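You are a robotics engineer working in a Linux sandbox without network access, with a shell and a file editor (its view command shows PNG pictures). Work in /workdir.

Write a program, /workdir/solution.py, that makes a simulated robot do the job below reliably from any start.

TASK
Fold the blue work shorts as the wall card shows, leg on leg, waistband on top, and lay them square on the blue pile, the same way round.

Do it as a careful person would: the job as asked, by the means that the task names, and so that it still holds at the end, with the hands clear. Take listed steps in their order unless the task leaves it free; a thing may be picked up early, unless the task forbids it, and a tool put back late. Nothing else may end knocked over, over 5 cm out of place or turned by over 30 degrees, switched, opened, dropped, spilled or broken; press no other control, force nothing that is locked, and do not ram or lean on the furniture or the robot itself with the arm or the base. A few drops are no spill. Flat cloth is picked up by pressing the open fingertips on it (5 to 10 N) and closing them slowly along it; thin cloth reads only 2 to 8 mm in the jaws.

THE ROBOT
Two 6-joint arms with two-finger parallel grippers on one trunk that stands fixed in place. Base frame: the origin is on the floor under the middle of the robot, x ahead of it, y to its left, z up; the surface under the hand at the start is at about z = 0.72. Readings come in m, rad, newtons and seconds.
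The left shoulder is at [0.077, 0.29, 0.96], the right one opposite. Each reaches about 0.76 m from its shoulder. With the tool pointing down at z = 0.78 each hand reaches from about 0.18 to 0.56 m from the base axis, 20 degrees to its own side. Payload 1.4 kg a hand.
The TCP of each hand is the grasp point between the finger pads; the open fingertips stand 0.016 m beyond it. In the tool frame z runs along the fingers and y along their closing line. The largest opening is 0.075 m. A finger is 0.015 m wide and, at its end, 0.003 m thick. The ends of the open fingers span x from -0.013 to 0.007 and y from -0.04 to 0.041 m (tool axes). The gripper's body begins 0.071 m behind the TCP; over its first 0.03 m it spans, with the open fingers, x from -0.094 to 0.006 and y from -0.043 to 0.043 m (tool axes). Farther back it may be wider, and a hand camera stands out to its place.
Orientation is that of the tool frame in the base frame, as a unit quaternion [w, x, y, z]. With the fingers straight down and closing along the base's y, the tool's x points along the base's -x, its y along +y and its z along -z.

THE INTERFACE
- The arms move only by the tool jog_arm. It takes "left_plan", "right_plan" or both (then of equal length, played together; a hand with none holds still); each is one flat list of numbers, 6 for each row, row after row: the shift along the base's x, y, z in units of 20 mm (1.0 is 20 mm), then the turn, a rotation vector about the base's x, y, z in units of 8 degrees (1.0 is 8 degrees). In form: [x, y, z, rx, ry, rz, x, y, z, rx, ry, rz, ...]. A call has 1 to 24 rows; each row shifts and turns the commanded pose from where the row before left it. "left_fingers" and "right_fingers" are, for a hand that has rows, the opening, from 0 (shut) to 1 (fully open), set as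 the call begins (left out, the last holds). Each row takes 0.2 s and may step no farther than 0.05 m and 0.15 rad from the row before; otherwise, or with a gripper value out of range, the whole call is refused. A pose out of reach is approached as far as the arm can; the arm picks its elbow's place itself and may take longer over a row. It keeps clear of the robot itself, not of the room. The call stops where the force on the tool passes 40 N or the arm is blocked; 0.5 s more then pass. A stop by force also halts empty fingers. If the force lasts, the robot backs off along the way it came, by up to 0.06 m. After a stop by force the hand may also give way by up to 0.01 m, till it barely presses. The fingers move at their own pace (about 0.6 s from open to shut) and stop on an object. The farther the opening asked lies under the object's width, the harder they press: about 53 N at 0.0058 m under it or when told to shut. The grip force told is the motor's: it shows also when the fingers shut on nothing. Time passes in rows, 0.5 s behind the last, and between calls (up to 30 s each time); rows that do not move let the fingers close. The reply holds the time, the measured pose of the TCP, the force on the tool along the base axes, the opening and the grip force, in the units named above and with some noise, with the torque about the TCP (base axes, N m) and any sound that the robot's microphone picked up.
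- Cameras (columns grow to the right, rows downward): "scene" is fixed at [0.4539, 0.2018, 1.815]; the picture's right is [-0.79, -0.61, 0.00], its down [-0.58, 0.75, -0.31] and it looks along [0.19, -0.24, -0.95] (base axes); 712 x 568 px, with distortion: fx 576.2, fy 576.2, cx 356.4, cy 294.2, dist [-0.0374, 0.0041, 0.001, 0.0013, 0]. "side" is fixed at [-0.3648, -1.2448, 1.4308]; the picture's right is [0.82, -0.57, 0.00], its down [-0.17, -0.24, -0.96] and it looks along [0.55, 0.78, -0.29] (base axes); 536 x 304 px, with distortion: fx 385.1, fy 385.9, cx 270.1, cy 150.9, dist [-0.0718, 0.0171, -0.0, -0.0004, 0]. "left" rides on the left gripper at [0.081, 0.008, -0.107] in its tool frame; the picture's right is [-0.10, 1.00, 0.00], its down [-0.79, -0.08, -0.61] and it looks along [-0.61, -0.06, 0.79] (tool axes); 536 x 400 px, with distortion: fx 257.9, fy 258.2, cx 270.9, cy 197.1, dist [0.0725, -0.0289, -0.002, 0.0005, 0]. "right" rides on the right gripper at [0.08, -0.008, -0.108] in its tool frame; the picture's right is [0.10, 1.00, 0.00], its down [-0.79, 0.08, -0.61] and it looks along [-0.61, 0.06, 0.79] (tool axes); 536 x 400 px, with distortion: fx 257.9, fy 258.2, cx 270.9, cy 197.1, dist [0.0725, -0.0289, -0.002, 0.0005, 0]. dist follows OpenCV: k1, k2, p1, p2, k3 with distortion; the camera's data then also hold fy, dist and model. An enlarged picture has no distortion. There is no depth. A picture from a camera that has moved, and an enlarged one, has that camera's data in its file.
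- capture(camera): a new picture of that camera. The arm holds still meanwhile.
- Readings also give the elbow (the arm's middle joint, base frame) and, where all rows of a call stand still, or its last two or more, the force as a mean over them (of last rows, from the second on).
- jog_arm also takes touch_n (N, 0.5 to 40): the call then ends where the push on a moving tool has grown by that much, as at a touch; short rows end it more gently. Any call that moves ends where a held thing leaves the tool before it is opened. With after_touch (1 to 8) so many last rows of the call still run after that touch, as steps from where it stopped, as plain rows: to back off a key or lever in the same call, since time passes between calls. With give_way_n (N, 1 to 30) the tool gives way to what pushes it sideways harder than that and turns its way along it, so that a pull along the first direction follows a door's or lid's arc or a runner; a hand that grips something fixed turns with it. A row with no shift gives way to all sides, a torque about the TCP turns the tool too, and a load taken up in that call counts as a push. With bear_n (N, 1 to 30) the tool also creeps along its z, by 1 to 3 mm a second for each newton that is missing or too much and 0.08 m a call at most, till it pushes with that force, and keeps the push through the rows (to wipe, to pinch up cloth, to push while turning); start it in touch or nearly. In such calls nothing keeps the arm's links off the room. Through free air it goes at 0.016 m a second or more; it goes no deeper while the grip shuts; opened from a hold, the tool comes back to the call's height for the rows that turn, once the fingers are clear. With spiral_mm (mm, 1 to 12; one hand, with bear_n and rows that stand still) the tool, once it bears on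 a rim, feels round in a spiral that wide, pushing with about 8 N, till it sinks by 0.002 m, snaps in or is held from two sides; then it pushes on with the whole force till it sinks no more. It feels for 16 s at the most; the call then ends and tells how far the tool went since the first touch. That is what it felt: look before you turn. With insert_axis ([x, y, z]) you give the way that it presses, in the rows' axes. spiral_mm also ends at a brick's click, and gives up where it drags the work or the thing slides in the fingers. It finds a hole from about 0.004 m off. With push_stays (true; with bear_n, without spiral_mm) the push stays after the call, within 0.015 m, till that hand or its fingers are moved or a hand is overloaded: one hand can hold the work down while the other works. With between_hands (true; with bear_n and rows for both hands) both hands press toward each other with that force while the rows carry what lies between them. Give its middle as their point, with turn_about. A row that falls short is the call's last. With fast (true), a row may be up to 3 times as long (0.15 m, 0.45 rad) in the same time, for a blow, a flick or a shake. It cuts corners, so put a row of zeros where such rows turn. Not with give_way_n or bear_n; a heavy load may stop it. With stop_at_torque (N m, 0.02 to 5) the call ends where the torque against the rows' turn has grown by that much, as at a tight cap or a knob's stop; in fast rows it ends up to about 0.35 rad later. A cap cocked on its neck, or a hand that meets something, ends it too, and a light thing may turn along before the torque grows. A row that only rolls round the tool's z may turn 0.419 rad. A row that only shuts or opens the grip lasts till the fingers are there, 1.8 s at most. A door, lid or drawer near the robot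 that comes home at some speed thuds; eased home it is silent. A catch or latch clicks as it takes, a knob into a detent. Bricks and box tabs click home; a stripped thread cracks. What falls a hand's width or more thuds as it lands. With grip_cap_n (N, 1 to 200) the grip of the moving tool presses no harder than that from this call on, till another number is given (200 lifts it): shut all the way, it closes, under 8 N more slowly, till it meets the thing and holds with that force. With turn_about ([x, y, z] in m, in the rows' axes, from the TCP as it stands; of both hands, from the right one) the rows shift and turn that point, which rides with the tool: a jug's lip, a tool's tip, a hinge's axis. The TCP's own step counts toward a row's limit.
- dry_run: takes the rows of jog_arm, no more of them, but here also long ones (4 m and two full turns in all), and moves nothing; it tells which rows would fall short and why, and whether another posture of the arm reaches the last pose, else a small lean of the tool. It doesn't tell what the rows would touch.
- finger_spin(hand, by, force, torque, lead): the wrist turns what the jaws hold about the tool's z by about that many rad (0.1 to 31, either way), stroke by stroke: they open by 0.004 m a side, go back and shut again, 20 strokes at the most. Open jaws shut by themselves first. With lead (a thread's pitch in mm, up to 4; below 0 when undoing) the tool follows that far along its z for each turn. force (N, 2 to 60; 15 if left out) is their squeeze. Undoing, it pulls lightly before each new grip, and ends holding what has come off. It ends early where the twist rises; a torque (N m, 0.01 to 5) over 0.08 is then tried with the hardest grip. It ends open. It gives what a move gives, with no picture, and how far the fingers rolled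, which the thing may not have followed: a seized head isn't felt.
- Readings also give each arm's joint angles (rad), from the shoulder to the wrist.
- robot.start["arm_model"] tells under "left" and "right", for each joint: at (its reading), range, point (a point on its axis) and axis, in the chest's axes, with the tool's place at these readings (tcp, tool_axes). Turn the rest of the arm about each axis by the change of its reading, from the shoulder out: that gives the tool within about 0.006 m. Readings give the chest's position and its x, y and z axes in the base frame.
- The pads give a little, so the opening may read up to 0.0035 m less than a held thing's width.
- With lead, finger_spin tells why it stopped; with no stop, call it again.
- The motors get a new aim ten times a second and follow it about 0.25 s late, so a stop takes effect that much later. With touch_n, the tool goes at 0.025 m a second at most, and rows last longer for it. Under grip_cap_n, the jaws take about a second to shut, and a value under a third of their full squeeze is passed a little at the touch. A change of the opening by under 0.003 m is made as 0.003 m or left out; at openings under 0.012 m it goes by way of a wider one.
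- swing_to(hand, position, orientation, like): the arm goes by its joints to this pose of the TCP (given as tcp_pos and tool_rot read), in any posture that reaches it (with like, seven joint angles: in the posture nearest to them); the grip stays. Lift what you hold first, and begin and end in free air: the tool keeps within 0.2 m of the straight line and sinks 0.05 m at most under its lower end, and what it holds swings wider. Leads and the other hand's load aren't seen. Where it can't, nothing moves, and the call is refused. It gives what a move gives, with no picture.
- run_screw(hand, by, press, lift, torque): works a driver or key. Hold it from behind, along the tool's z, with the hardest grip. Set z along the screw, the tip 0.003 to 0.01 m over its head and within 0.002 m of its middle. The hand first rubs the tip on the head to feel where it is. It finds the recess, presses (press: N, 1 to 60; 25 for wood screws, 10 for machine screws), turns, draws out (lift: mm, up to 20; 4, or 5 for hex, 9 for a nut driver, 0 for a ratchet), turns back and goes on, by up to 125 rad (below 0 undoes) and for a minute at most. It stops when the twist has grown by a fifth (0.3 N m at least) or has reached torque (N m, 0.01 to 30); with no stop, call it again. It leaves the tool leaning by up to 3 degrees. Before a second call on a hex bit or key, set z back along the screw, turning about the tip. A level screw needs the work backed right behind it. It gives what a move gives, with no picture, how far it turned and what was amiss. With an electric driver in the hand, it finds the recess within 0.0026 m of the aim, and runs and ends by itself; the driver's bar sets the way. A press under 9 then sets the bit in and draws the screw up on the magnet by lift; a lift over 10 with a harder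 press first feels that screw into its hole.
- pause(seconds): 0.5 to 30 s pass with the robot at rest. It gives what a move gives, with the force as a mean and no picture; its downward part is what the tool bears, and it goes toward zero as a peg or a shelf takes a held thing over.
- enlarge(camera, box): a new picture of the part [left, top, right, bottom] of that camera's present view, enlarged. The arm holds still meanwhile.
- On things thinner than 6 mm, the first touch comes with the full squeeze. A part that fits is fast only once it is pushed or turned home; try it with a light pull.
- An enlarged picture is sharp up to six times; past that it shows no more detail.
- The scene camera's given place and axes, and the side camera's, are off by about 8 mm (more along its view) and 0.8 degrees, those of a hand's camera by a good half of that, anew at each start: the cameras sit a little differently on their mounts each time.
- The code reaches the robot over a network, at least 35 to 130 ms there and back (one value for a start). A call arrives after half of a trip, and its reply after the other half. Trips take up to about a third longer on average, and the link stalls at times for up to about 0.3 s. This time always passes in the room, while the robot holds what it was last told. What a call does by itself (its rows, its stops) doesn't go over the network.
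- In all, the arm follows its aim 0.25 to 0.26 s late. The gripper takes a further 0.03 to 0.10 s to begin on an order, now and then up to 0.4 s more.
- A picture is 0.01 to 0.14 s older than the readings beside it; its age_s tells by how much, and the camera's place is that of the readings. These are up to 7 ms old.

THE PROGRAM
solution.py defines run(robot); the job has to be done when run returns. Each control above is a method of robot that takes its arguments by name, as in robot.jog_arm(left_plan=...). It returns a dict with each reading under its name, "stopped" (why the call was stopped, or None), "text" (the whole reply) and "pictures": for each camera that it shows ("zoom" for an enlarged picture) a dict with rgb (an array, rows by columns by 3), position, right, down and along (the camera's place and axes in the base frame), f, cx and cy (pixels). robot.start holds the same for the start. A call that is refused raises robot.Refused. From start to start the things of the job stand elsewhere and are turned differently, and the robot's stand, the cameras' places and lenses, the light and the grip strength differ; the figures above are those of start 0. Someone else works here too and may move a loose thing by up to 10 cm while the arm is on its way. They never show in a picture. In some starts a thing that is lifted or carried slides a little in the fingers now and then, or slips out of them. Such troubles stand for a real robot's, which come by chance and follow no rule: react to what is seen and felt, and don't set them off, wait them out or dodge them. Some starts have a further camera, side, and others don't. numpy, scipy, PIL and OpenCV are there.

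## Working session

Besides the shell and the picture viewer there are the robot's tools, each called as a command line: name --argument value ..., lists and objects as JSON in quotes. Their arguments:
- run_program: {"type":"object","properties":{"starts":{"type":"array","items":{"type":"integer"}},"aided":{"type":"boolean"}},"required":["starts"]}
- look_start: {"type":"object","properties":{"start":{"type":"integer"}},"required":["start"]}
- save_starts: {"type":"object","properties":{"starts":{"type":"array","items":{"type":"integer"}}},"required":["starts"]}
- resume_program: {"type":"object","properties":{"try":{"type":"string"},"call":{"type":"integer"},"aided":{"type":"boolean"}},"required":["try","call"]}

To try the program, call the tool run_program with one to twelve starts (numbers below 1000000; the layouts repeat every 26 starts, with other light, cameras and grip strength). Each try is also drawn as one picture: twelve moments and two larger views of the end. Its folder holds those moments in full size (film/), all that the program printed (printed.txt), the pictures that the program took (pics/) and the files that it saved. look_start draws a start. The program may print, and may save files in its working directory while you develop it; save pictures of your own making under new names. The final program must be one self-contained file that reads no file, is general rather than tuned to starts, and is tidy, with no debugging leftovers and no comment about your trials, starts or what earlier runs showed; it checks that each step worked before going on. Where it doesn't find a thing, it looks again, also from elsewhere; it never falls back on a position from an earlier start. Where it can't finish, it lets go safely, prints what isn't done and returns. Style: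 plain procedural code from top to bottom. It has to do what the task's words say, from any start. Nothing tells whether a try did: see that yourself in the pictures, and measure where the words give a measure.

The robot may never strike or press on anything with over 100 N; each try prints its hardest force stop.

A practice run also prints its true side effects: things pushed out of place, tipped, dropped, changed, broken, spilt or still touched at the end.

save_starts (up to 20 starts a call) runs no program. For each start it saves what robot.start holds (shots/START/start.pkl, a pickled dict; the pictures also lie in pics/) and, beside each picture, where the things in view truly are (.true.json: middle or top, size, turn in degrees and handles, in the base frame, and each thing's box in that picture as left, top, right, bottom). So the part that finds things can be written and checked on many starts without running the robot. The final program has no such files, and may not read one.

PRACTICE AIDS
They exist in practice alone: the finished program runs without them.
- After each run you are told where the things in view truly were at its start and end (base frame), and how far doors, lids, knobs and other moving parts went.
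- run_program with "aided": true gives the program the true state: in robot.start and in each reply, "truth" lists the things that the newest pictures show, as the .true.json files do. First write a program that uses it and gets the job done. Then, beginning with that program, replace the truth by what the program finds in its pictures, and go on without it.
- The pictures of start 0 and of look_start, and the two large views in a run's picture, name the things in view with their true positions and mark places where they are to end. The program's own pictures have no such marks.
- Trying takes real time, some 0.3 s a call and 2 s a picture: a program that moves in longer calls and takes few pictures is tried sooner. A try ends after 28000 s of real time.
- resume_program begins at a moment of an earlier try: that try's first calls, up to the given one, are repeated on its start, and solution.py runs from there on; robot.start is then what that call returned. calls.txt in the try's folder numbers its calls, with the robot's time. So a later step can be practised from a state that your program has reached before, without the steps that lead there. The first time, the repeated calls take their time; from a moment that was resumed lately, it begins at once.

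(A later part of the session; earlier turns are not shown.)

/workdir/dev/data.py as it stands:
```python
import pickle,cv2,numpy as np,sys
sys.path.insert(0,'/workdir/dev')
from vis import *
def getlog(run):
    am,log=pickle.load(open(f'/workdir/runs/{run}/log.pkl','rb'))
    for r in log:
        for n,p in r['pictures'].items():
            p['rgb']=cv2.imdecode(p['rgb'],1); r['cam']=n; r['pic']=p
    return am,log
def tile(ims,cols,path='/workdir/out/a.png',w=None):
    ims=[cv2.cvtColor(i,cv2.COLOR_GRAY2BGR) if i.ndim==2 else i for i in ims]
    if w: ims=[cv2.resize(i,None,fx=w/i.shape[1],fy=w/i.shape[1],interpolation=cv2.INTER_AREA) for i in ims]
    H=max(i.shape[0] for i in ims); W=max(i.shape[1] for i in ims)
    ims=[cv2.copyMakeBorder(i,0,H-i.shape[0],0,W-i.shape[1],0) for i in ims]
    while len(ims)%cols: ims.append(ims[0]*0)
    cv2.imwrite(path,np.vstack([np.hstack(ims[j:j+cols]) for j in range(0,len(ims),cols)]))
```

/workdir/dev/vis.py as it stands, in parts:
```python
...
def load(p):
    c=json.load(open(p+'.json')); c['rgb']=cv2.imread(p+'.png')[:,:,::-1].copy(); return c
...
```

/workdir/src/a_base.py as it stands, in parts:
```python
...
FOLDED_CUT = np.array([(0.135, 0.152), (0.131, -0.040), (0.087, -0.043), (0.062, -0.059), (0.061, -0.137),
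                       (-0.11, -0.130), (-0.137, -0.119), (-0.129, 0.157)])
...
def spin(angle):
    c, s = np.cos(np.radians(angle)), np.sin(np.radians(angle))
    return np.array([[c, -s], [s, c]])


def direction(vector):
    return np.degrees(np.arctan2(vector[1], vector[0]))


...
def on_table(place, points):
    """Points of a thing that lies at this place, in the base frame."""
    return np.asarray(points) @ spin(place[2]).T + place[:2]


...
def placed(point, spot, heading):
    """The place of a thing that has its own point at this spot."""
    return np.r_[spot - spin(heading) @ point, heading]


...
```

run_program --starts '[0,5,15,19,4,7]' --aided true

```text
start 0: the program ran to its end; ended at 96 s after 74 calls; force stops 0; side effects: none; picture: runs/024_start0/film.png
truly, at the start (base frame, m): blue work shorts middle [0.415, -0.03, 0.723], its own corners (two of the hem, then the upper outer ends) [[0.185, 0.293, 0.727], [0.169, -0.341, 0.727], [0.651, -0.234, 0.727], [0.661, 0.158, 0.731]], the middle of its top edge [0.657, -0.036, 0.722], 100% lying open
truly, at the end (base frame, m): blue work shorts middle [0.444, 0.021, 0.726], its own corners (two of the hem, then the upper outer ends) [[0.634, -0.181, 0.739], [0.663, -0.183, 0.723], [0.47, 0.265, 0.725], [0.447, 0.261, 0.739]], the middle of its top edge [0.276, 0.236, 0.723], 52% lying open; 22 mm equal elbow middle [0.574, -0.542, 1.048], turned -161.0 degrees; 22 mm equal elbow middle [0.525, -0.605, 1.048], turned -12.0 degrees; parts bin middle [0.57, -0.57, 1.093], turned -90.0 degrees; folded blue work shorts middle [0.408, 0.53, 0.744], turned -83.0 degrees
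shorts err [-1.549 -0.95   0.23 ] pile err in frame [-2.307  1.639 -0.28 ]

start 5: the program ran to its end; ended at 107 s after 77 calls; force stops 0; side effects: none; picture: runs/024_start5/film.png
truly, at the start (base frame, m): blue work shorts middle [0.548, 0.026, 0.723], its own corners (two of the hem, then the upper outer ends) [[0.315, 0.346, 0.727], [0.306, -0.288, 0.727], [0.787, -0.176, 0.727], [0.792, 0.217, 0.731]], the middle of its top edge [0.79, 0.022, 0.722], 100% lying open
truly, at the end (base frame, m): blue work shorts middle [0.472, 0.068, 0.726], its own corners (two of the hem, then the upper outer ends) [[0.657, -0.14, 0.74], [0.686, -0.139, 0.725], [0.496, 0.313, 0.725], [0.485, 0.304, 0.741]], the middle of its top edge [0.304, 0.286, 0.726], 51% lying open
truly, parts that move: door lever turns from 0 (shut) to 40 (open) degrees: -0 at the start, -0 to -0 on the way, -0 at the end
shorts err [-4.642 -2.124  0.404] pile err in frame [-0.146  6.756 -0.811]

start 15: the program ran to its end; ended at 103 s after 76 calls; force stops 0; side effects: none; picture: runs/024_start15/film.png
truly, at the start (base frame, m): blue work shorts middle [0.507, -0.14, 0.723], its own corners (two of the hem, then the upper outer ends) [[0.258, 0.168, 0.726], [0.28, -0.465, 0.726], [0.755, -0.33, 0.727], [0.741, 0.062, 0.731]], the middle of its top edge [0.749, -0.132, 0.722], 100% lying open; folded blue work shorts middle [0.392, 0.414, 0.744], turned -89.0 degrees; folded blue work shorts middle [0.372, 0.411, 0.728], turned -92.0 degrees
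truly, at the end (base frame, m): blue work shorts middle [0.456, -0.089, 0.726], its own corners (two of the hem, then the upper outer ends) [[0.657, -0.285, 0.735], [0.669, -0.293, 0.722], [0.475, 0.153, 0.724], [0.462, 0.15, 0.74]], the middle of its top edge [0.283, 0.124, 0.726], 51% lying open; folded blue work shorts middle [0.392, 0.414, 0.744], turned -89.0 degrees; folded blue work shorts middle [0.372, 0.411, 0.728], turned -92.0 degrees
shorts err [-0.39  -0.334  0.191] pile err in frame [-1.317  3.179  0.318]

start 19: the program ran to its end; ended at 102 s after 75 calls; force stops 0; side effects: none; picture: runs/024_start19/film.png
truly, at the start (base frame, m): blue work shorts middle [0.434, 0.077, 0.723], its own corners (two of the hem, then the upper outer ends) [[0.202, 0.398, 0.726], [0.191, -0.236, 0.726], [0.672, -0.126, 0.727], [0.679, 0.267, 0.731]], the middle of its top edge [0.676, 0.073, 0.722], 100% lying open; folded blue work shorts middle [0.406, 0.598, 0.744], turned -85.0 degrees; folded blue work shorts middle [0.387, 0.597, 0.728], turned -87.0 degrees
truly, at the end (base frame, m): blue work shorts middle [0.441, 0.128, 0.726], its own corners (two of the hem, then the upper outer ends) [[0.643, -0.064, 0.736], [0.664, -0.07, 0.724], [0.455, 0.373, 0.724], [0.437, 0.369, 0.742]], the middle of its top edge [0.262, 0.335, 0.729], 51% lying open; parts bin middle [0.57, -0.47, 1.093], turned -90.0 degrees
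shorts err [ 2.635 -0.262  0.016] pile err in frame [-0.129 -0.28   0.221]

start 4: the program ran to its end; ended at 91 s after 63 calls; force stops 0; side effects: work shorts is still touched; picture: runs/024_start4/film.png
truly, at the start (base frame, m): blue work shorts middle [0.503, 0.071, 0.723], its own corners (two of the hem, then the upper outer ends) [[0.268, 0.39, 0.727], [0.262, -0.244, 0.726], [0.743, -0.13, 0.727], [0.746, 0.263, 0.731]], the middle of its top edge [0.745, 0.069, 0.722], 100% lying open; folded blue work shorts middle [0.471, 0.628, 0.744], turned -86.0 degrees; folded blue work shorts middle [0.452, 0.627, 0.728], turned -89.0 degrees
truly, at the end (base frame, m): blue work shorts middle [0.357, 0.1, 0.814], its own corners (two of the hem, then the upper outer ends) [[0.222, -0.134, 1.054], [0.667, -0.09, 0.725], [0.467, 0.352, 0.728], [0.241, 0.324, 0.944]], the middle of its top edge [0.288, 0.325, 0.75], 68% lying open
truly, parts that move: door lever turns from 0 (shut) to 40 (open) degrees: -0 at the start, -0 to -0 on the way, -0 at the end
shorts err [0.559 2.764 0.273] pile err in frame [-4.002  1.008 -0.288]
Traceback (most recent call last):
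  File "solution.py", line 724, in run
    else: _run(robot)
          ~~~~^^^^^^^
  File "solution.py", line 645, in run
    strip = fold_leg_on_leg(body, corner)
  File "solution.py", line 614, in fold_leg_on_leg
    raise Trouble('the right half was not found')
<run_path>.Trouble: the right half was not found

start 7: the program ran to its end; ended at 122 s after 90 calls; force stops 0; side effects: none; picture: runs/024_start7/film.png
truly, at the start (base frame, m): blue work shorts middle [0.461, 0.01, 0.723], its own corners (two of the hem, then the upper outer ends) [[0.231, 0.332, 0.726], [0.216, -0.302, 0.726], [0.698, -0.194, 0.727], [0.706, 0.199, 0.731]], the middle of its top edge [0.703, 0.004, 0.722], 100% lying open
truly, at the end (base frame, m): blue work shorts middle [0.454, 0.052, 0.726], its own corners (two of the hem, then the upper outer ends) [[0.651, -0.145, 0.741], [0.675, -0.149, 0.723], [0.473, 0.297, 0.724], [0.453, 0.293, 0.738]], the middle of its top edge [0.279, 0.263, 0.726], 52% lying open
truly, parts that move: door lever turns from 0 (shut) to 40 (open) degrees: -0 at the start, -0 to -0 on the way, -0 at the end
shorts err [-2.966  1.407 -0.352] pile err in frame [-1.078  2.085 -0.054]
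# 69 hover True ["right hand out of reach, approached as far as the arm can: row 11 (row 11: the arm would meet the robot's body; short by 0.004 m and 0.0 rad)"]
```

```bash
cd /workdir && python3 dev/view.py 024_start0,024_start5,024_start15,024_start19,024_start7,024_start4 s last3 6 0.15 0.8 -0.33 0.42 0.0025; grep -h "locate fold" runs/024_start4/log.txt; grep -h "pinch" runs/024*/log.txt | grep -v "w=0.04" | cut -c1-150; sed -n '/^#44 /,$p' runs/024_start7/log.txt | grep "locate\|TRUTH\|slide" | cut -c1-175 | head -30
```

```text
#63 locate fold_leg_on_leg ['s', 'l', 'r'] guess [ 0.345 -0.146 96.   ] -> None agree 0.80 differ 0.18 doubt [0.049 0.074 0.2  ] n 363
#59 pinch        t=79.3 l p=[0.264 0.213 0.722] e=[11. -3.  6.] r=[ 1. -3.  0.] z=[ 0.04  0.01 -1.  ] F=[0.0, -1.6, 8.3] w=0.003
#59 pinch        t=79.3 r p=[ 0.27  -0.203  0.722] e=[10.  4.  6.] r=[ 0. -2.  0.] z=[ 0.04  0.   -1.  ] F=[-0.6, 0.3, 8.2] w=0.0022
#61 pinch        t=85.5 l p=[0.293 0.101 0.723] e=[ 8. -4.  7.] r=[-1. -2.  0.] z=[ 0.03 -0.01 -1.  ] F=[0.1, 0.1, 4.7] w=0.0029
#61 pinch        t=85.5 r p=[ 0.33  -0.319  0.719] e=[15.  0.  3.] r=[-0. -2.  0.] z=[ 0.04 -0.   -1.  ] F=[-1.1, -0.4, 8.6] w=0.0022
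#60 pinch        t=84.8 l p=[0.288 0.31  0.723] e=[19.  1.  7.] r=[ 1. -4. -0.] z=[ 0.06  0.01 -1.  ] F=[-0.1, -1.0, 10.2] w=0.0037
#60 pinch        t=84.8 r p=[ 0.273 -0.105  0.723] e=[8. 5. 7.] r=[ 0. -2. -0.] z=[ 0.03  0.   -1.  ] F=[0.1, 0.1, 7.1] w=0.002
#59 pinch        t=86.8 l p=[0.31  0.303 0.723] e=[9. 1. 7.] r=[ 1. -2.  0.] z=[ 0.03  0.02 -1.  ] F=[-0.4, -2.2, 10.7] w=0.0033
#59 pinch        t=86.8 r p=[ 0.288 -0.105  0.723] e=[8. 6. 7.] r=[ 0. -2. -0.] z=[ 0.04  0.01 -1.  ] F=[-0.7, 1.2, 8.3] w=0.0022
#62 pinch        t=88.8 l p=[0.35  0.266 0.721] e=[ 8. -2.  5.] r=[-0. -1.  0.] z=[ 0.02 -0.   -1.  ] F=[0.2, 0.4, 3.1] w=0.0028
#62 pinch        t=88.8 r p=[ 0.362 -0.155  0.724] e=[8. 3. 8.] r=[ 0. -2.  0.] z=[ 0.03  0.01 -1.  ] F=[-1.2, -0.3, 5.5] w=0.0022
#75 pinch        t=104.9 l p=[0.302 0.24  0.722] e=[16. -1.  6.] r=[ 1. -3.  0.] z=[ 0.05  0.01 -1.  ] F=[0.4, -0.5, 8.9] w=0.0027
#75 pinch        t=104.9 r p=[ 0.244 -0.189  0.722] e=[16.  2.  6.] r=[-1. -3.  0.] z=[ 0.06 -0.01 -1.  ] F=[-0.9, 1.4, 10.6] w=0.0023
#44 TRUTH bring_leg [[0.172, -0.197, 0.721], [0.778, -0.209, 0.722], [0.674, 0.274, 0.726], [0.281, 0.273, 0.73]] top 0.738 centre [0.475 0.036] open 0.99
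#44 locate bring_leg ['s', 'l', 'r'] guess [ 0.47  -0.205 89.503] -> [ 0.473 -0.202 89.149] agree 1.00 differ 0.00 doubt [0.073 0.066 0.414] n 168
#47 slide        t=70.7 r p=[ 0.298 -0.152  0.724] e=[-26. -12.  11.] r=[-3.  5. -0.] z=[-0.2  -0.05 -0.98] F=[-5.5, -1.1, 8.1] w=0.0
#48 slide        t=71.9 r p=[ 0.32  -0.142  0.777] e=[-4. -1. -6.] r=[-0.  1.  1.] z=[-0.12 -0.   -0.99] F=[-2.0, 0.3, -0.6] w=0.0
#52 TRUTH bring_leg [[0.221, -0.213, 0.722], [0.778, -0.209, 0.722], [0.674, 0.274, 0.726], [0.28, 0.272, 0.73]] top 0.745 centre [0.482 0.036] open 0.98
#52 locate bring_leg ['s', 'l', 'r'] guess [ 0.569 -0.167 97.149] -> [  0.533  -0.157 100.818] agree 1.00 differ 0.00 doubt [0.076 0.071 0.597] n 121
#55 slide        t=81.5 r p=[ 0.271 -0.166  0.724] e=[-22.  -8.  11.] r=[-2.  4. -0.] z=[-0.18 -0.04 -0.98] F=[-3.9, 1.2, 10.8] w=0.0
#56 slide        t=82.7 r p=[ 0.288 -0.159  0.777] e=[-5. -2. -6.] r=[-0.  1.  0.] z=[-0.12 -0.   -0.99] F=[-0.3, -0.2, -1.9] w=0.0
#60 TRUTH bring_leg [[0.221, -0.217, 0.722], [0.778, -0.209, 0.722], [0.674, 0.274, 0.726], [0.28, 0.271, 0.73]] top 0.744 centre [0.482 0.035] open 0.98
#60 locate bring_leg ['s', 'l', 'r'] guess [  0.555  -0.119 108.818] -> [  0.534  -0.162 100.637] agree 1.00 differ 0.00 doubt [0.074 0.068 0.581] n 125
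#63 slide        t=92.4 r p=[ 0.272 -0.168  0.724] e=[-21.  -6.  11.] r=[-2.  4. -0.] z=[-0.18 -0.03 -0.98] F=[-5.1, -0.4, 12.2] w=0.0
#64 slide        t=93.7 r p=[ 0.29  -0.163  0.777] e=[-4. -1. -6.] r=[-0.  1.  0.] z=[-0.12 -0.   -0.99] F=[-1.6, -1.0, -0.4] w=0.0
#68 TRUTH bring_leg [[0.222, -0.22, 0.722], [0.778, -0.209, 0.722], [0.674, 0.274, 0.726], [0.279, 0.268, 0.73]] top 0.742 centre [0.483 0.034] open 0.98
#68 locate bring_leg ['s', 'l', 'r'] guess [  0.555  -0.124 108.637] -> [  0.536  -0.167 100.488] agree 1.00 differ 0.00 doubt [0.073 0.073 0.578] n 117
#72 TRUTH approach [[0.222, -0.22, 0.722], [0.778, -0.209, 0.722], [0.674, 0.274, 0.726], [0.279, 0.268, 0.73]] top 0.742 centre [0.483 0.034] open 0.98
#72 locate find ['s', 'l', 'r'] guess [ 0.47  -0.205 89.503] -> [ 0.495 -0.202 92.469] agree 1.00 differ 0.00 doubt [0.056 0.049 0.392] n 79
#72 locate find ['s', 'l', 'r'] guess [  0.536  -0.167 100.488] -> [  0.537  -0.17  100.272] agree 1.00 differ 0.00 doubt [0.041 0.042 0.408] n 94
#79 TRUTH fold_leg_on_leg [[0.209, -0.184, 1.058], [0.666, -0.152, 0.725], [0.47, 0.295, 0.726], [0.242, 0.263, 0.945]] top 1.076 centre [0.353 0.043] open 0.7
#79 locate fold_leg_on_leg ['s', 'l', 'r'] guess [ 0.345 -0.207 96.   ] -> [  0.353  -0.208 100.   ] agree 0.98 differ 0.00 doubt [0.059 0.093 0.162] n 348
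#83 TRUTH fold_leg_on_leg [[0.582, -0.157, 0.781], [0.666, -0.152, 0.724], [0.472, 0.296, 0.725], [0.423, 0.282, 0.776]] top 0.797 centre [0.436 0.05 ] open 0.54
#83 locate fold_leg_on_leg ['s', 'l', 'r'] guess [  0.353  -0.208 100.   ] -> None agree 1.00 differ 0.00 doubt [1.973 0.336 0.874] n 30
#83 locate fold_leg_on_leg ['s', 'l', 'r'] guess [  0.353  -0.208 100.   ] -> [ 0.354 -0.205 98.789] agree 1.00 differ 0.00 doubt [0.038 0.034 0.331] n 113
#90 TRUTH fold_leg_on_leg [[0.647, -0.146, 0.741], [0.671, -0.15, 0.723], [0.472, 0.297, 0.724], [0.452, 0.293, 0.738]] top 0.746 centre [0.451 0.052] open 0.52
#90 locate fold_leg_on_leg ['s', 'l', 'r'] guess [  0.353  -0.208 100.   ] -> [  0.359  -0.209 100.22 ] agree 0.95 differ 0.01 doubt [0.033 0.045 0.125] n 504
```

View /workdir/out/a.png

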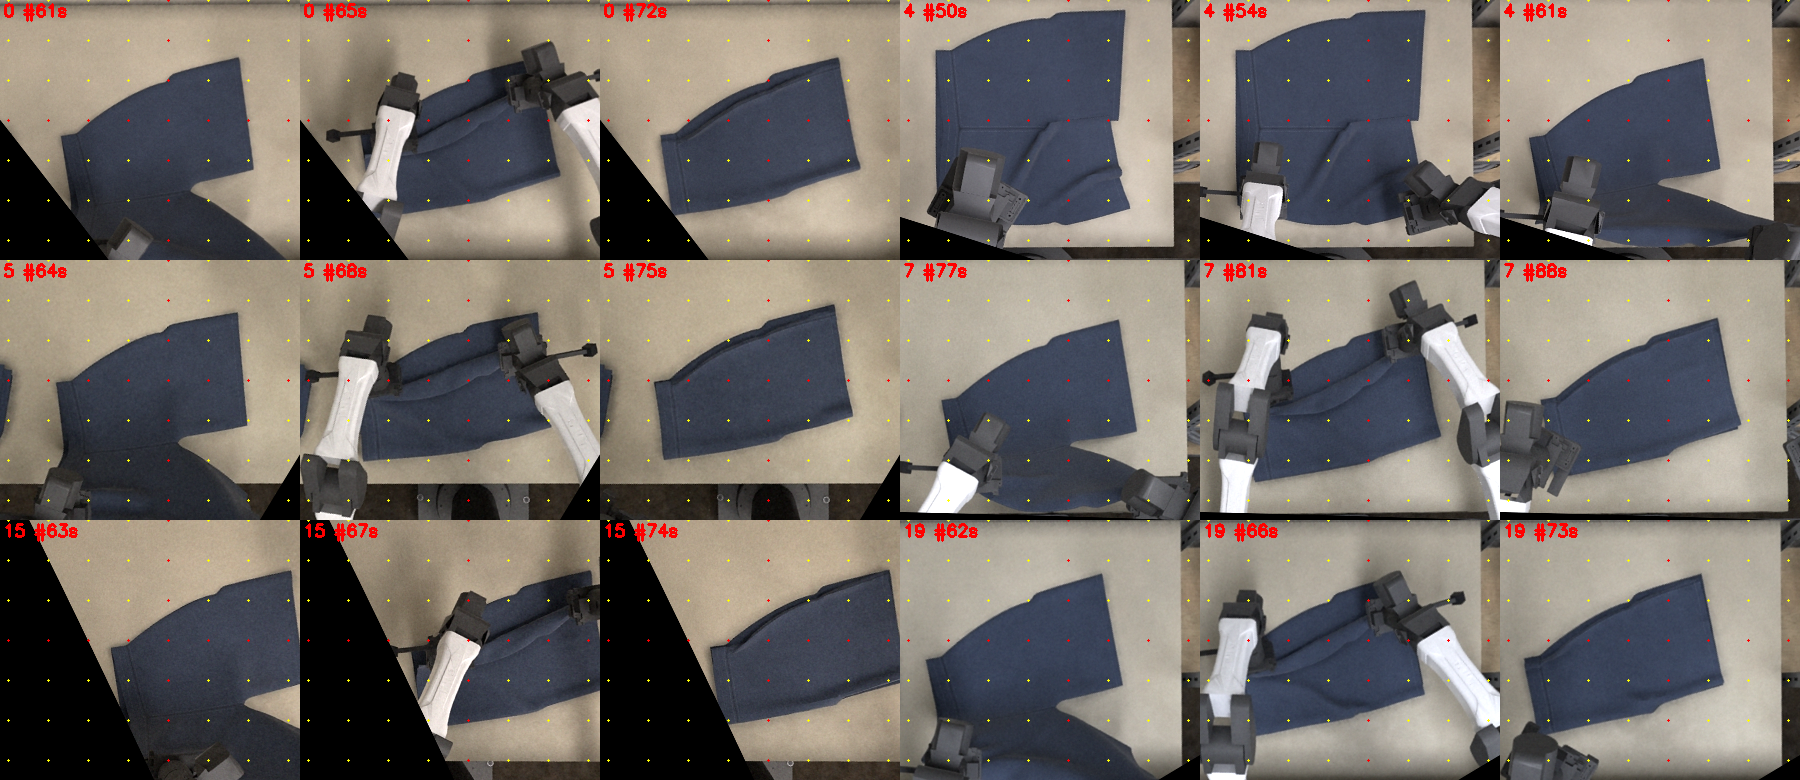

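```bash
cd /workdir && python3 dev/view.py 024_start0,024_start5 LR last4 4 && cp out/a.png out/b.png && python3 dev/view.py 024_start0,024_start5,024_start15 s last1 3 0.35 0.72 -0.3 0.36 0.00108 && python3 -c "
import cv2,numpy as np
a,b=cv2.imread('out/a.png'),cv2.imread('out/b.png'); w=min(a.shape[1],b.shape[1]); cv2.imwrite('out/a.png',np.vstack([a[:,:w],b[:,:w]]))"
```

```text
(no output)
```

View /workdir/out/a.png

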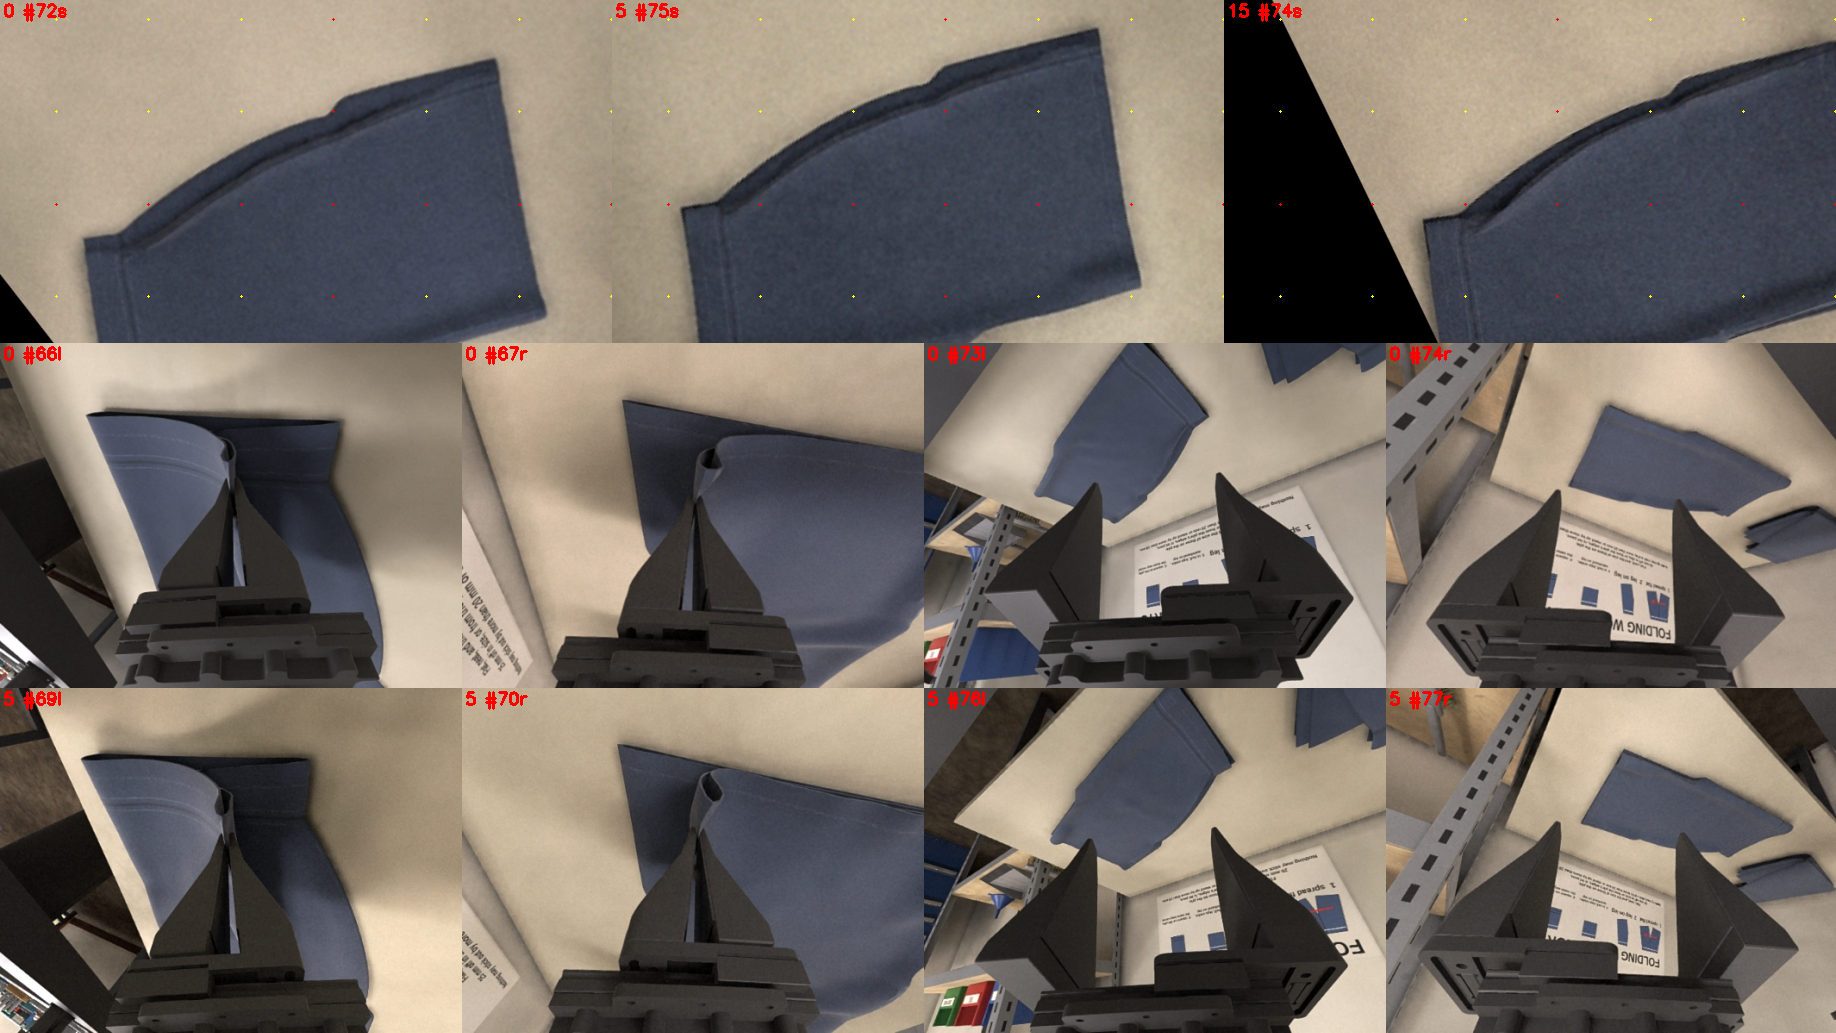

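```bash
cd /workdir && cat > dev/k4.py <<'E'
import glob,json,numpy as np,pickle,collections
D=collections.defaultdict(dict)
for f in glob.glob('shots/*/pics/*.true.json'):
    s=int(f.split('/')[1])%26; j=json.load(open(f)); ts=j if isinstance(j,list) else j.get('things',j)
    for t in ts:
        if 'own_corners' in t: D[s]['hem']=np.mean(t['own_corners'][:2],0)[:2].round(3).tolist()
        if 'folded' in t['name'] and t['centre'][2]>0.74: D[s]['pile']=[*t['centre'][:2],t['yaw']+90]
for s in sorted(D): print(s,D[s].get('hem'),D[s].get('pile'))
E
python3 dev/k4.py; grep -h "own_corners" runs/016_start8/printed.txt runs/015_start8/printed.txt | cut -c1-330 | tail -8; grep -h "drag" runs/01[56]_start8/printed.txt
```

```text
0 [0.177, -0.024] [0.408, 0.53, 7.0]
1 [0.22, -0.044] None
2 [0.222, -0.124] None
3 [0.24, 0.003] [0.489, 0.534, -9.0]
4 [0.265, 0.073] [0.471, 0.628, 4.0]
5 [0.31, 0.029] [0.485, 0.569, -3.0]
6 [0.226, -0.027] None
7 [0.224, 0.015] None
8 [0.21, -0.023] None
9 [0.258, 0.019] None
10 [0.204, -0.028] None
11 [0.183, 0.045] [0.394, 0.563, 8.0]
12 [0.183, -0.055] [0.412, 0.443, -10.0]
13 [0.224, -0.093] None
14 [0.218, -0.023] None
15 [0.269, -0.149] [0.392, 0.414, 1.0]
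16 [0.218, 0.009] [0.36, 0.553, 3.0]
17 [0.233, -0.055] [0.441, 0.457, -1.0]
18 [0.203, -0.09] None
19 [0.196, 0.081] [0.406, 0.598, 5.0]
{'name': 'blue work shorts', 'centre': [0.469, 0.086, 0.726], 'top_z': 0.747, 'own_corners': [[0.255, -0.098, 0.733], [0.264, -0.125, 0.722], [0.716, 0.064, 0.724], [0.707, 0.062, 0.737]], 'lies_open': 0.5, 'neck': [0.682, 0.252, 0.732]}
{'name': 'blue work shorts', 'centre': [0.422, 0.117, 0.732], 'top_z': 0.776, 'own_corners': [[0.426, -0.045, 0.721], [0.43, -0.077, 0.722], [0.553, 0.011, 0.724], [0.535, 0.007, 0.735]], 'lies_open': 0.31, 'neck': [0.607, 0.186, 0.739]}
{'name': 'blue work shorts', 'centre': [0.455, 0.252, 0.738], 'top_z': 0.817, 'own_corners': [[0.383, 0.109, 0.721], [0.371, 0.079, 0.722], [0.522, 0.102, 0.724], [0.505, 0.106, 0.734]], 'lies_open': 0.29, 'neck': [0.651, 0.232, 0.739]}
{'name': 'blue work shorts', 'centre': [0.448, 0.415, 0.755], 'top_z': 0.801, 'own_corners': [[0.448, 0.239, 0.721], [0.462, 0.227, 0.736], [0.568, 0.317, 0.722], [0.553, 0.313, 0.73]], 'lies_open': 0.29, 'neck': [0.625, 0.491, 0.733]}
{'name': 'blue work shorts', 'centre': [0.388, 0.482, 0.76], 'top_z': 0.777, 'own_corners': [[0.445, 0.324, 0.724], [0.458, 0.306, 0.735], [0.543, 0.421, 0.756], [0.526, 0.413, 0.764]], 'lies_open': 0.31, 'neck': [0.543, 0.605, 0.771]}
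{'name': 'blue work shorts', 'centre': [0.426, 0.086, 0.731], 'top_z': 0.765, 'own_corners': [[0.461, -0.063, 0.721], [0.493, -0.085, 0.723], [0.58, 0.033, 0.722], [0.585, 0.023, 0.732]], 'lies_open': 0.31, 'neck': [0.586, 0.217, 0.734]}
drag     t=90.2 l p=[0.462 0.38  0.809] e=[-3. -5. -0.] r=[-1.  0.  1.] F=[-3.0, -2.8, -0.1] w=0.0058
drag     t=92.6 l p=[0.388 0.55  0.795] e=[  3. -12.  -0.] r=[-2. -1. -1.] F=[3.8, 1.6, -1.3] w=0.0058
drag     t=94.4 l p=[0.29  0.595 0.791] e=[ 19. -18.   1.] r=[-2. -2. -3.] F=[3.3, -7.0, -1.3] w=0.0058
```

```bash
cd /workdir && cat > dev/k5.py <<'E'
exec(open('/workdir/dev/fake.py').read())
HITCH=np.array([-0.128,0.12])
def trail(path,heading,line=140,L=0.24):
    hs=[heading]
    for d in np.diff(path,axis=0): hs.append(hs[-1]+np.degrees(np.linalg.norm(d)/L*np.sin(np.radians(direction(d)-hs[-1]-line))))
    return np.array(hs)
def bez(a,b,c,d,n=24):
    s=np.linspace(0,1,n+1)[:,None]; return (1-s)**3*a+3*s*(1-s)**2*b+3*s*s*(1-s)*c+s**3*d
def plan(h0,th0,goal,thg,wall):
    D=np.linalg.norm(goal-h0)
    def path(x): return bez(h0,h0+(goal-h0)/3+x[:2]*D,goal-(goal-h0)/3+x[2:]*D,goal)
    def cost(x):
        p=path(x); hs=trail(p,th0); far=np.array([on_table(placed(HITCH,q,a),FOLDED_CUT)[:,0].max() for q,a in zip(p,hs)])
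        return np.r_[hs[-1]-thg,0.1*(hs[-5]-thg),2*x,100*np.maximum(far-wall,0),200*np.maximum(p[:,1]-goal[1],0)]
    x=least_squares(cost,np.zeros(4)).x; return path(x)
for hem,pile in ((.24,(0.489,0.534,-9)),(.265,(0.471,0.628,4)),(.218,(0.36,0.553,3)),(.269,(0.392,0.414,1)),(.183,(0.394,0.563,8)),(.177,(.408,.53,7)),(.183,(.412,.443,-10)),(.31,(.485,.569,-3))):
    pile=np.array(pile); goal=on_table(pile,HITCH); E=np.array([0.33,min(0.15,pile[1]-0.33)]); h0=E+spin(-20)@(0,0.105)
    p=plan(h0,-20,goal,pile[2],hem+0.565); hs=trail(p,-20)
    print(hem,pile,'end',hs[-1].round(1),'other models',trail(p,-20,135)[-1].round(1),trail(p,-20,140,0.2)[-1].round(1)); print('   ',*[f'({a:.2f},{b:.2f},{c:.0f})' for (a,b),c in zip(p[::3],hs[::3])])
E
python3 dev/k5.py
```

```text
0.24 [ 0.489  0.534 -9.   ] end -9.1 other models -4.8 -2.2
    (0.37,0.25,-20) (0.53,0.32,-62) (0.62,0.40,-77) (0.65,0.47,-75) (0.63,0.54,-64) (0.58,0.60,-49) (0.51,0.64,-34) (0.44,0.67,-20) (0.38,0.67,-9)
0.265 [0.471 0.628 4.   ] end 3.9 other models 8.5 11.7
    (0.37,0.25,-20) (0.57,0.38,-72) (0.68,0.49,-82) (0.70,0.58,-76) (0.66,0.65,-61) (0.58,0.69,-41) (0.48,0.72,-22) (0.40,0.74,-6) (0.33,0.74,4)
0.218 [0.36  0.553 3.   ] end 2.9 other models 7.3 9.4
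    (0.37,0.25,-20) (0.49,0.38,-55) (0.54,0.48,-63) (0.53,0.55,-59) (0.49,0.60,-47) (0.42,0.64,-32) (0.34,0.66,-17) (0.27,0.67,-5) (0.23,0.67,3)
0.269 [0.392 0.414 1.   ] end 0.8 other models 4.9 7.5
    (0.37,0.18,-20) (0.50,0.28,-56) (0.56,0.36,-67) (0.57,0.42,-64) (0.53,0.47,-54) (0.47,0.50,-39) (0.39,0.52,-23) (0.32,0.53,-9) (0.26,0.53,1)
0.183 [0.394 0.563 8.   ] end 7.8 other models 12.3 15.3
    (0.37,0.25,-20) (0.53,0.39,-65) (0.61,0.49,-74) (0.61,0.57,-68) (0.57,0.62,-54) (0.49,0.65,-35) (0.39,0.66,-16) (0.31,0.66,-1) (0.25,0.66,8)
0.177 [0.408 0.53  7.   ] end 6.2 other models 10.6 14.1
    (0.37,0.25,-20) (0.53,0.39,-64) (0.61,0.49,-74) (0.62,0.56,-69) (0.57,0.60,-56) (0.50,0.63,-38) (0.41,0.63,-19) (0.33,0.63,-3) (0.27,0.63,6)
0.183 [  0.412   0.443 -10.   ] end -10.1 other models -6.0 -4.6
    (0.37,0.21,-20) (0.48,0.29,-50) (0.53,0.36,-62) (0.54,0.42,-61) (0.52,0.48,-53) (0.47,0.53,-42) (0.41,0.56,-30) (0.35,0.58,-19) (0.31,0.58,-10)
0.31 [ 0.485  0.569 -3.   ] end -3.1 other models 1.3 4.3
    (0.37,0.25,-20) (0.55,0.34,-67) (0.65,0.43,-80) (0.68,0.51,-76) (0.65,0.58,-64) (0.59,0.63,-47) (0.51,0.67,-29) (0.43,0.69,-14) (0.36,0.70,-3)
```

```bash
cd /workdir && for r in 012 013 014 015 016; do echo $r $(grep -c . runs/${r}_start8/printed.txt) $(tail -25 runs/${r}_start8/solution.py | grep -m1 "def P("); done; ls runs/013_start8/pics runs/013_start8/film; cat dev/sheet.py
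```

```text
012 28 def P(xa,za,la,xb,zb,lb,sb):
013 39 def P(M,a,z,l,w=0.107):
014 21 def P(M,a,z,l,s=15):
015 24 def P(M,a,z,l,w=0.105,s=20):
016 43
runs/013_start8/film:
00_28s.png
01_34s.png
02_47s.png
03_54s.png
04_54s.png
05_61s.png
06_64s.png
07_74s.png
08_76s.png
09_78s.png
10_85s.png
11_85s.png

runs/013_start8/pics:
055_scene.json
055_scene.png
056_scene.json
056_scene.png
063_scene.json
063_scene.png
069_left.json
069_left.png
070_right.json
070_right.png
072_scene.json
072_scene.png
073_zoom.json
073_zoom.png
075_scene.json
075_scene.png
076_zoom.json
076_zoom.png
078_scene.json
078_scene.png
079_left.json
079_left.png
080_right.json
080_right.png
083_left.json
083_left.png
084_right.json
084_right.png
087_scene.json
087_scene.png
import sys,glob,cv2,numpy as np,os
# usage: sheet.py run pattern[,pattern] cols width [from] [to]
run=glob.glob(f'/workdir/runs/{int(sys.argv[1]):03d}_*')[0]
pats=sys.argv[2].split(','); cols=int(sys.argv[3]); w=int(sys.argv[4])
lo=int(sys.argv[5]) if len(sys.argv)>5 else 1; hi=int(sys.argv[6]) if len(sys.argv)>6 else 9999
fs=[f for f in sorted(glob.glob(run+'/pics/*.png')) if any(p in os.path.basename(f) for p in pats) and lo<=int(os.path.basename(f).split('_')[0])<=hi]
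h=int(w*0.76); ims=[]
for f in fs:
    im=cv2.imread(f); s=min(w/im.shape[1],h/im.shape[0]); im=cv2.resize(im,None,fx=s,fy=s,interpolation=cv2.INTER_AREA)
    im=(255*(im/255.)**0.75).astype('u1')
    o=np.zeros((h,w,3),'u1'); o[:im.shape[0],:im.shape[1]]=im[:h,:w]; cv2.putText(o,os.path.basename(f)[:-4],(3,14),0,0.5,(0,255,255),1); ims.append(o)
while len(ims)%cols: ims.append(np.zeros((h,w,3),'u1'))
cv2.imwrite('/workdir/out/a.png',np.vstack([np.hstack(ims[j:j+cols]) for j in range(0,len(ims),cols)]))
```

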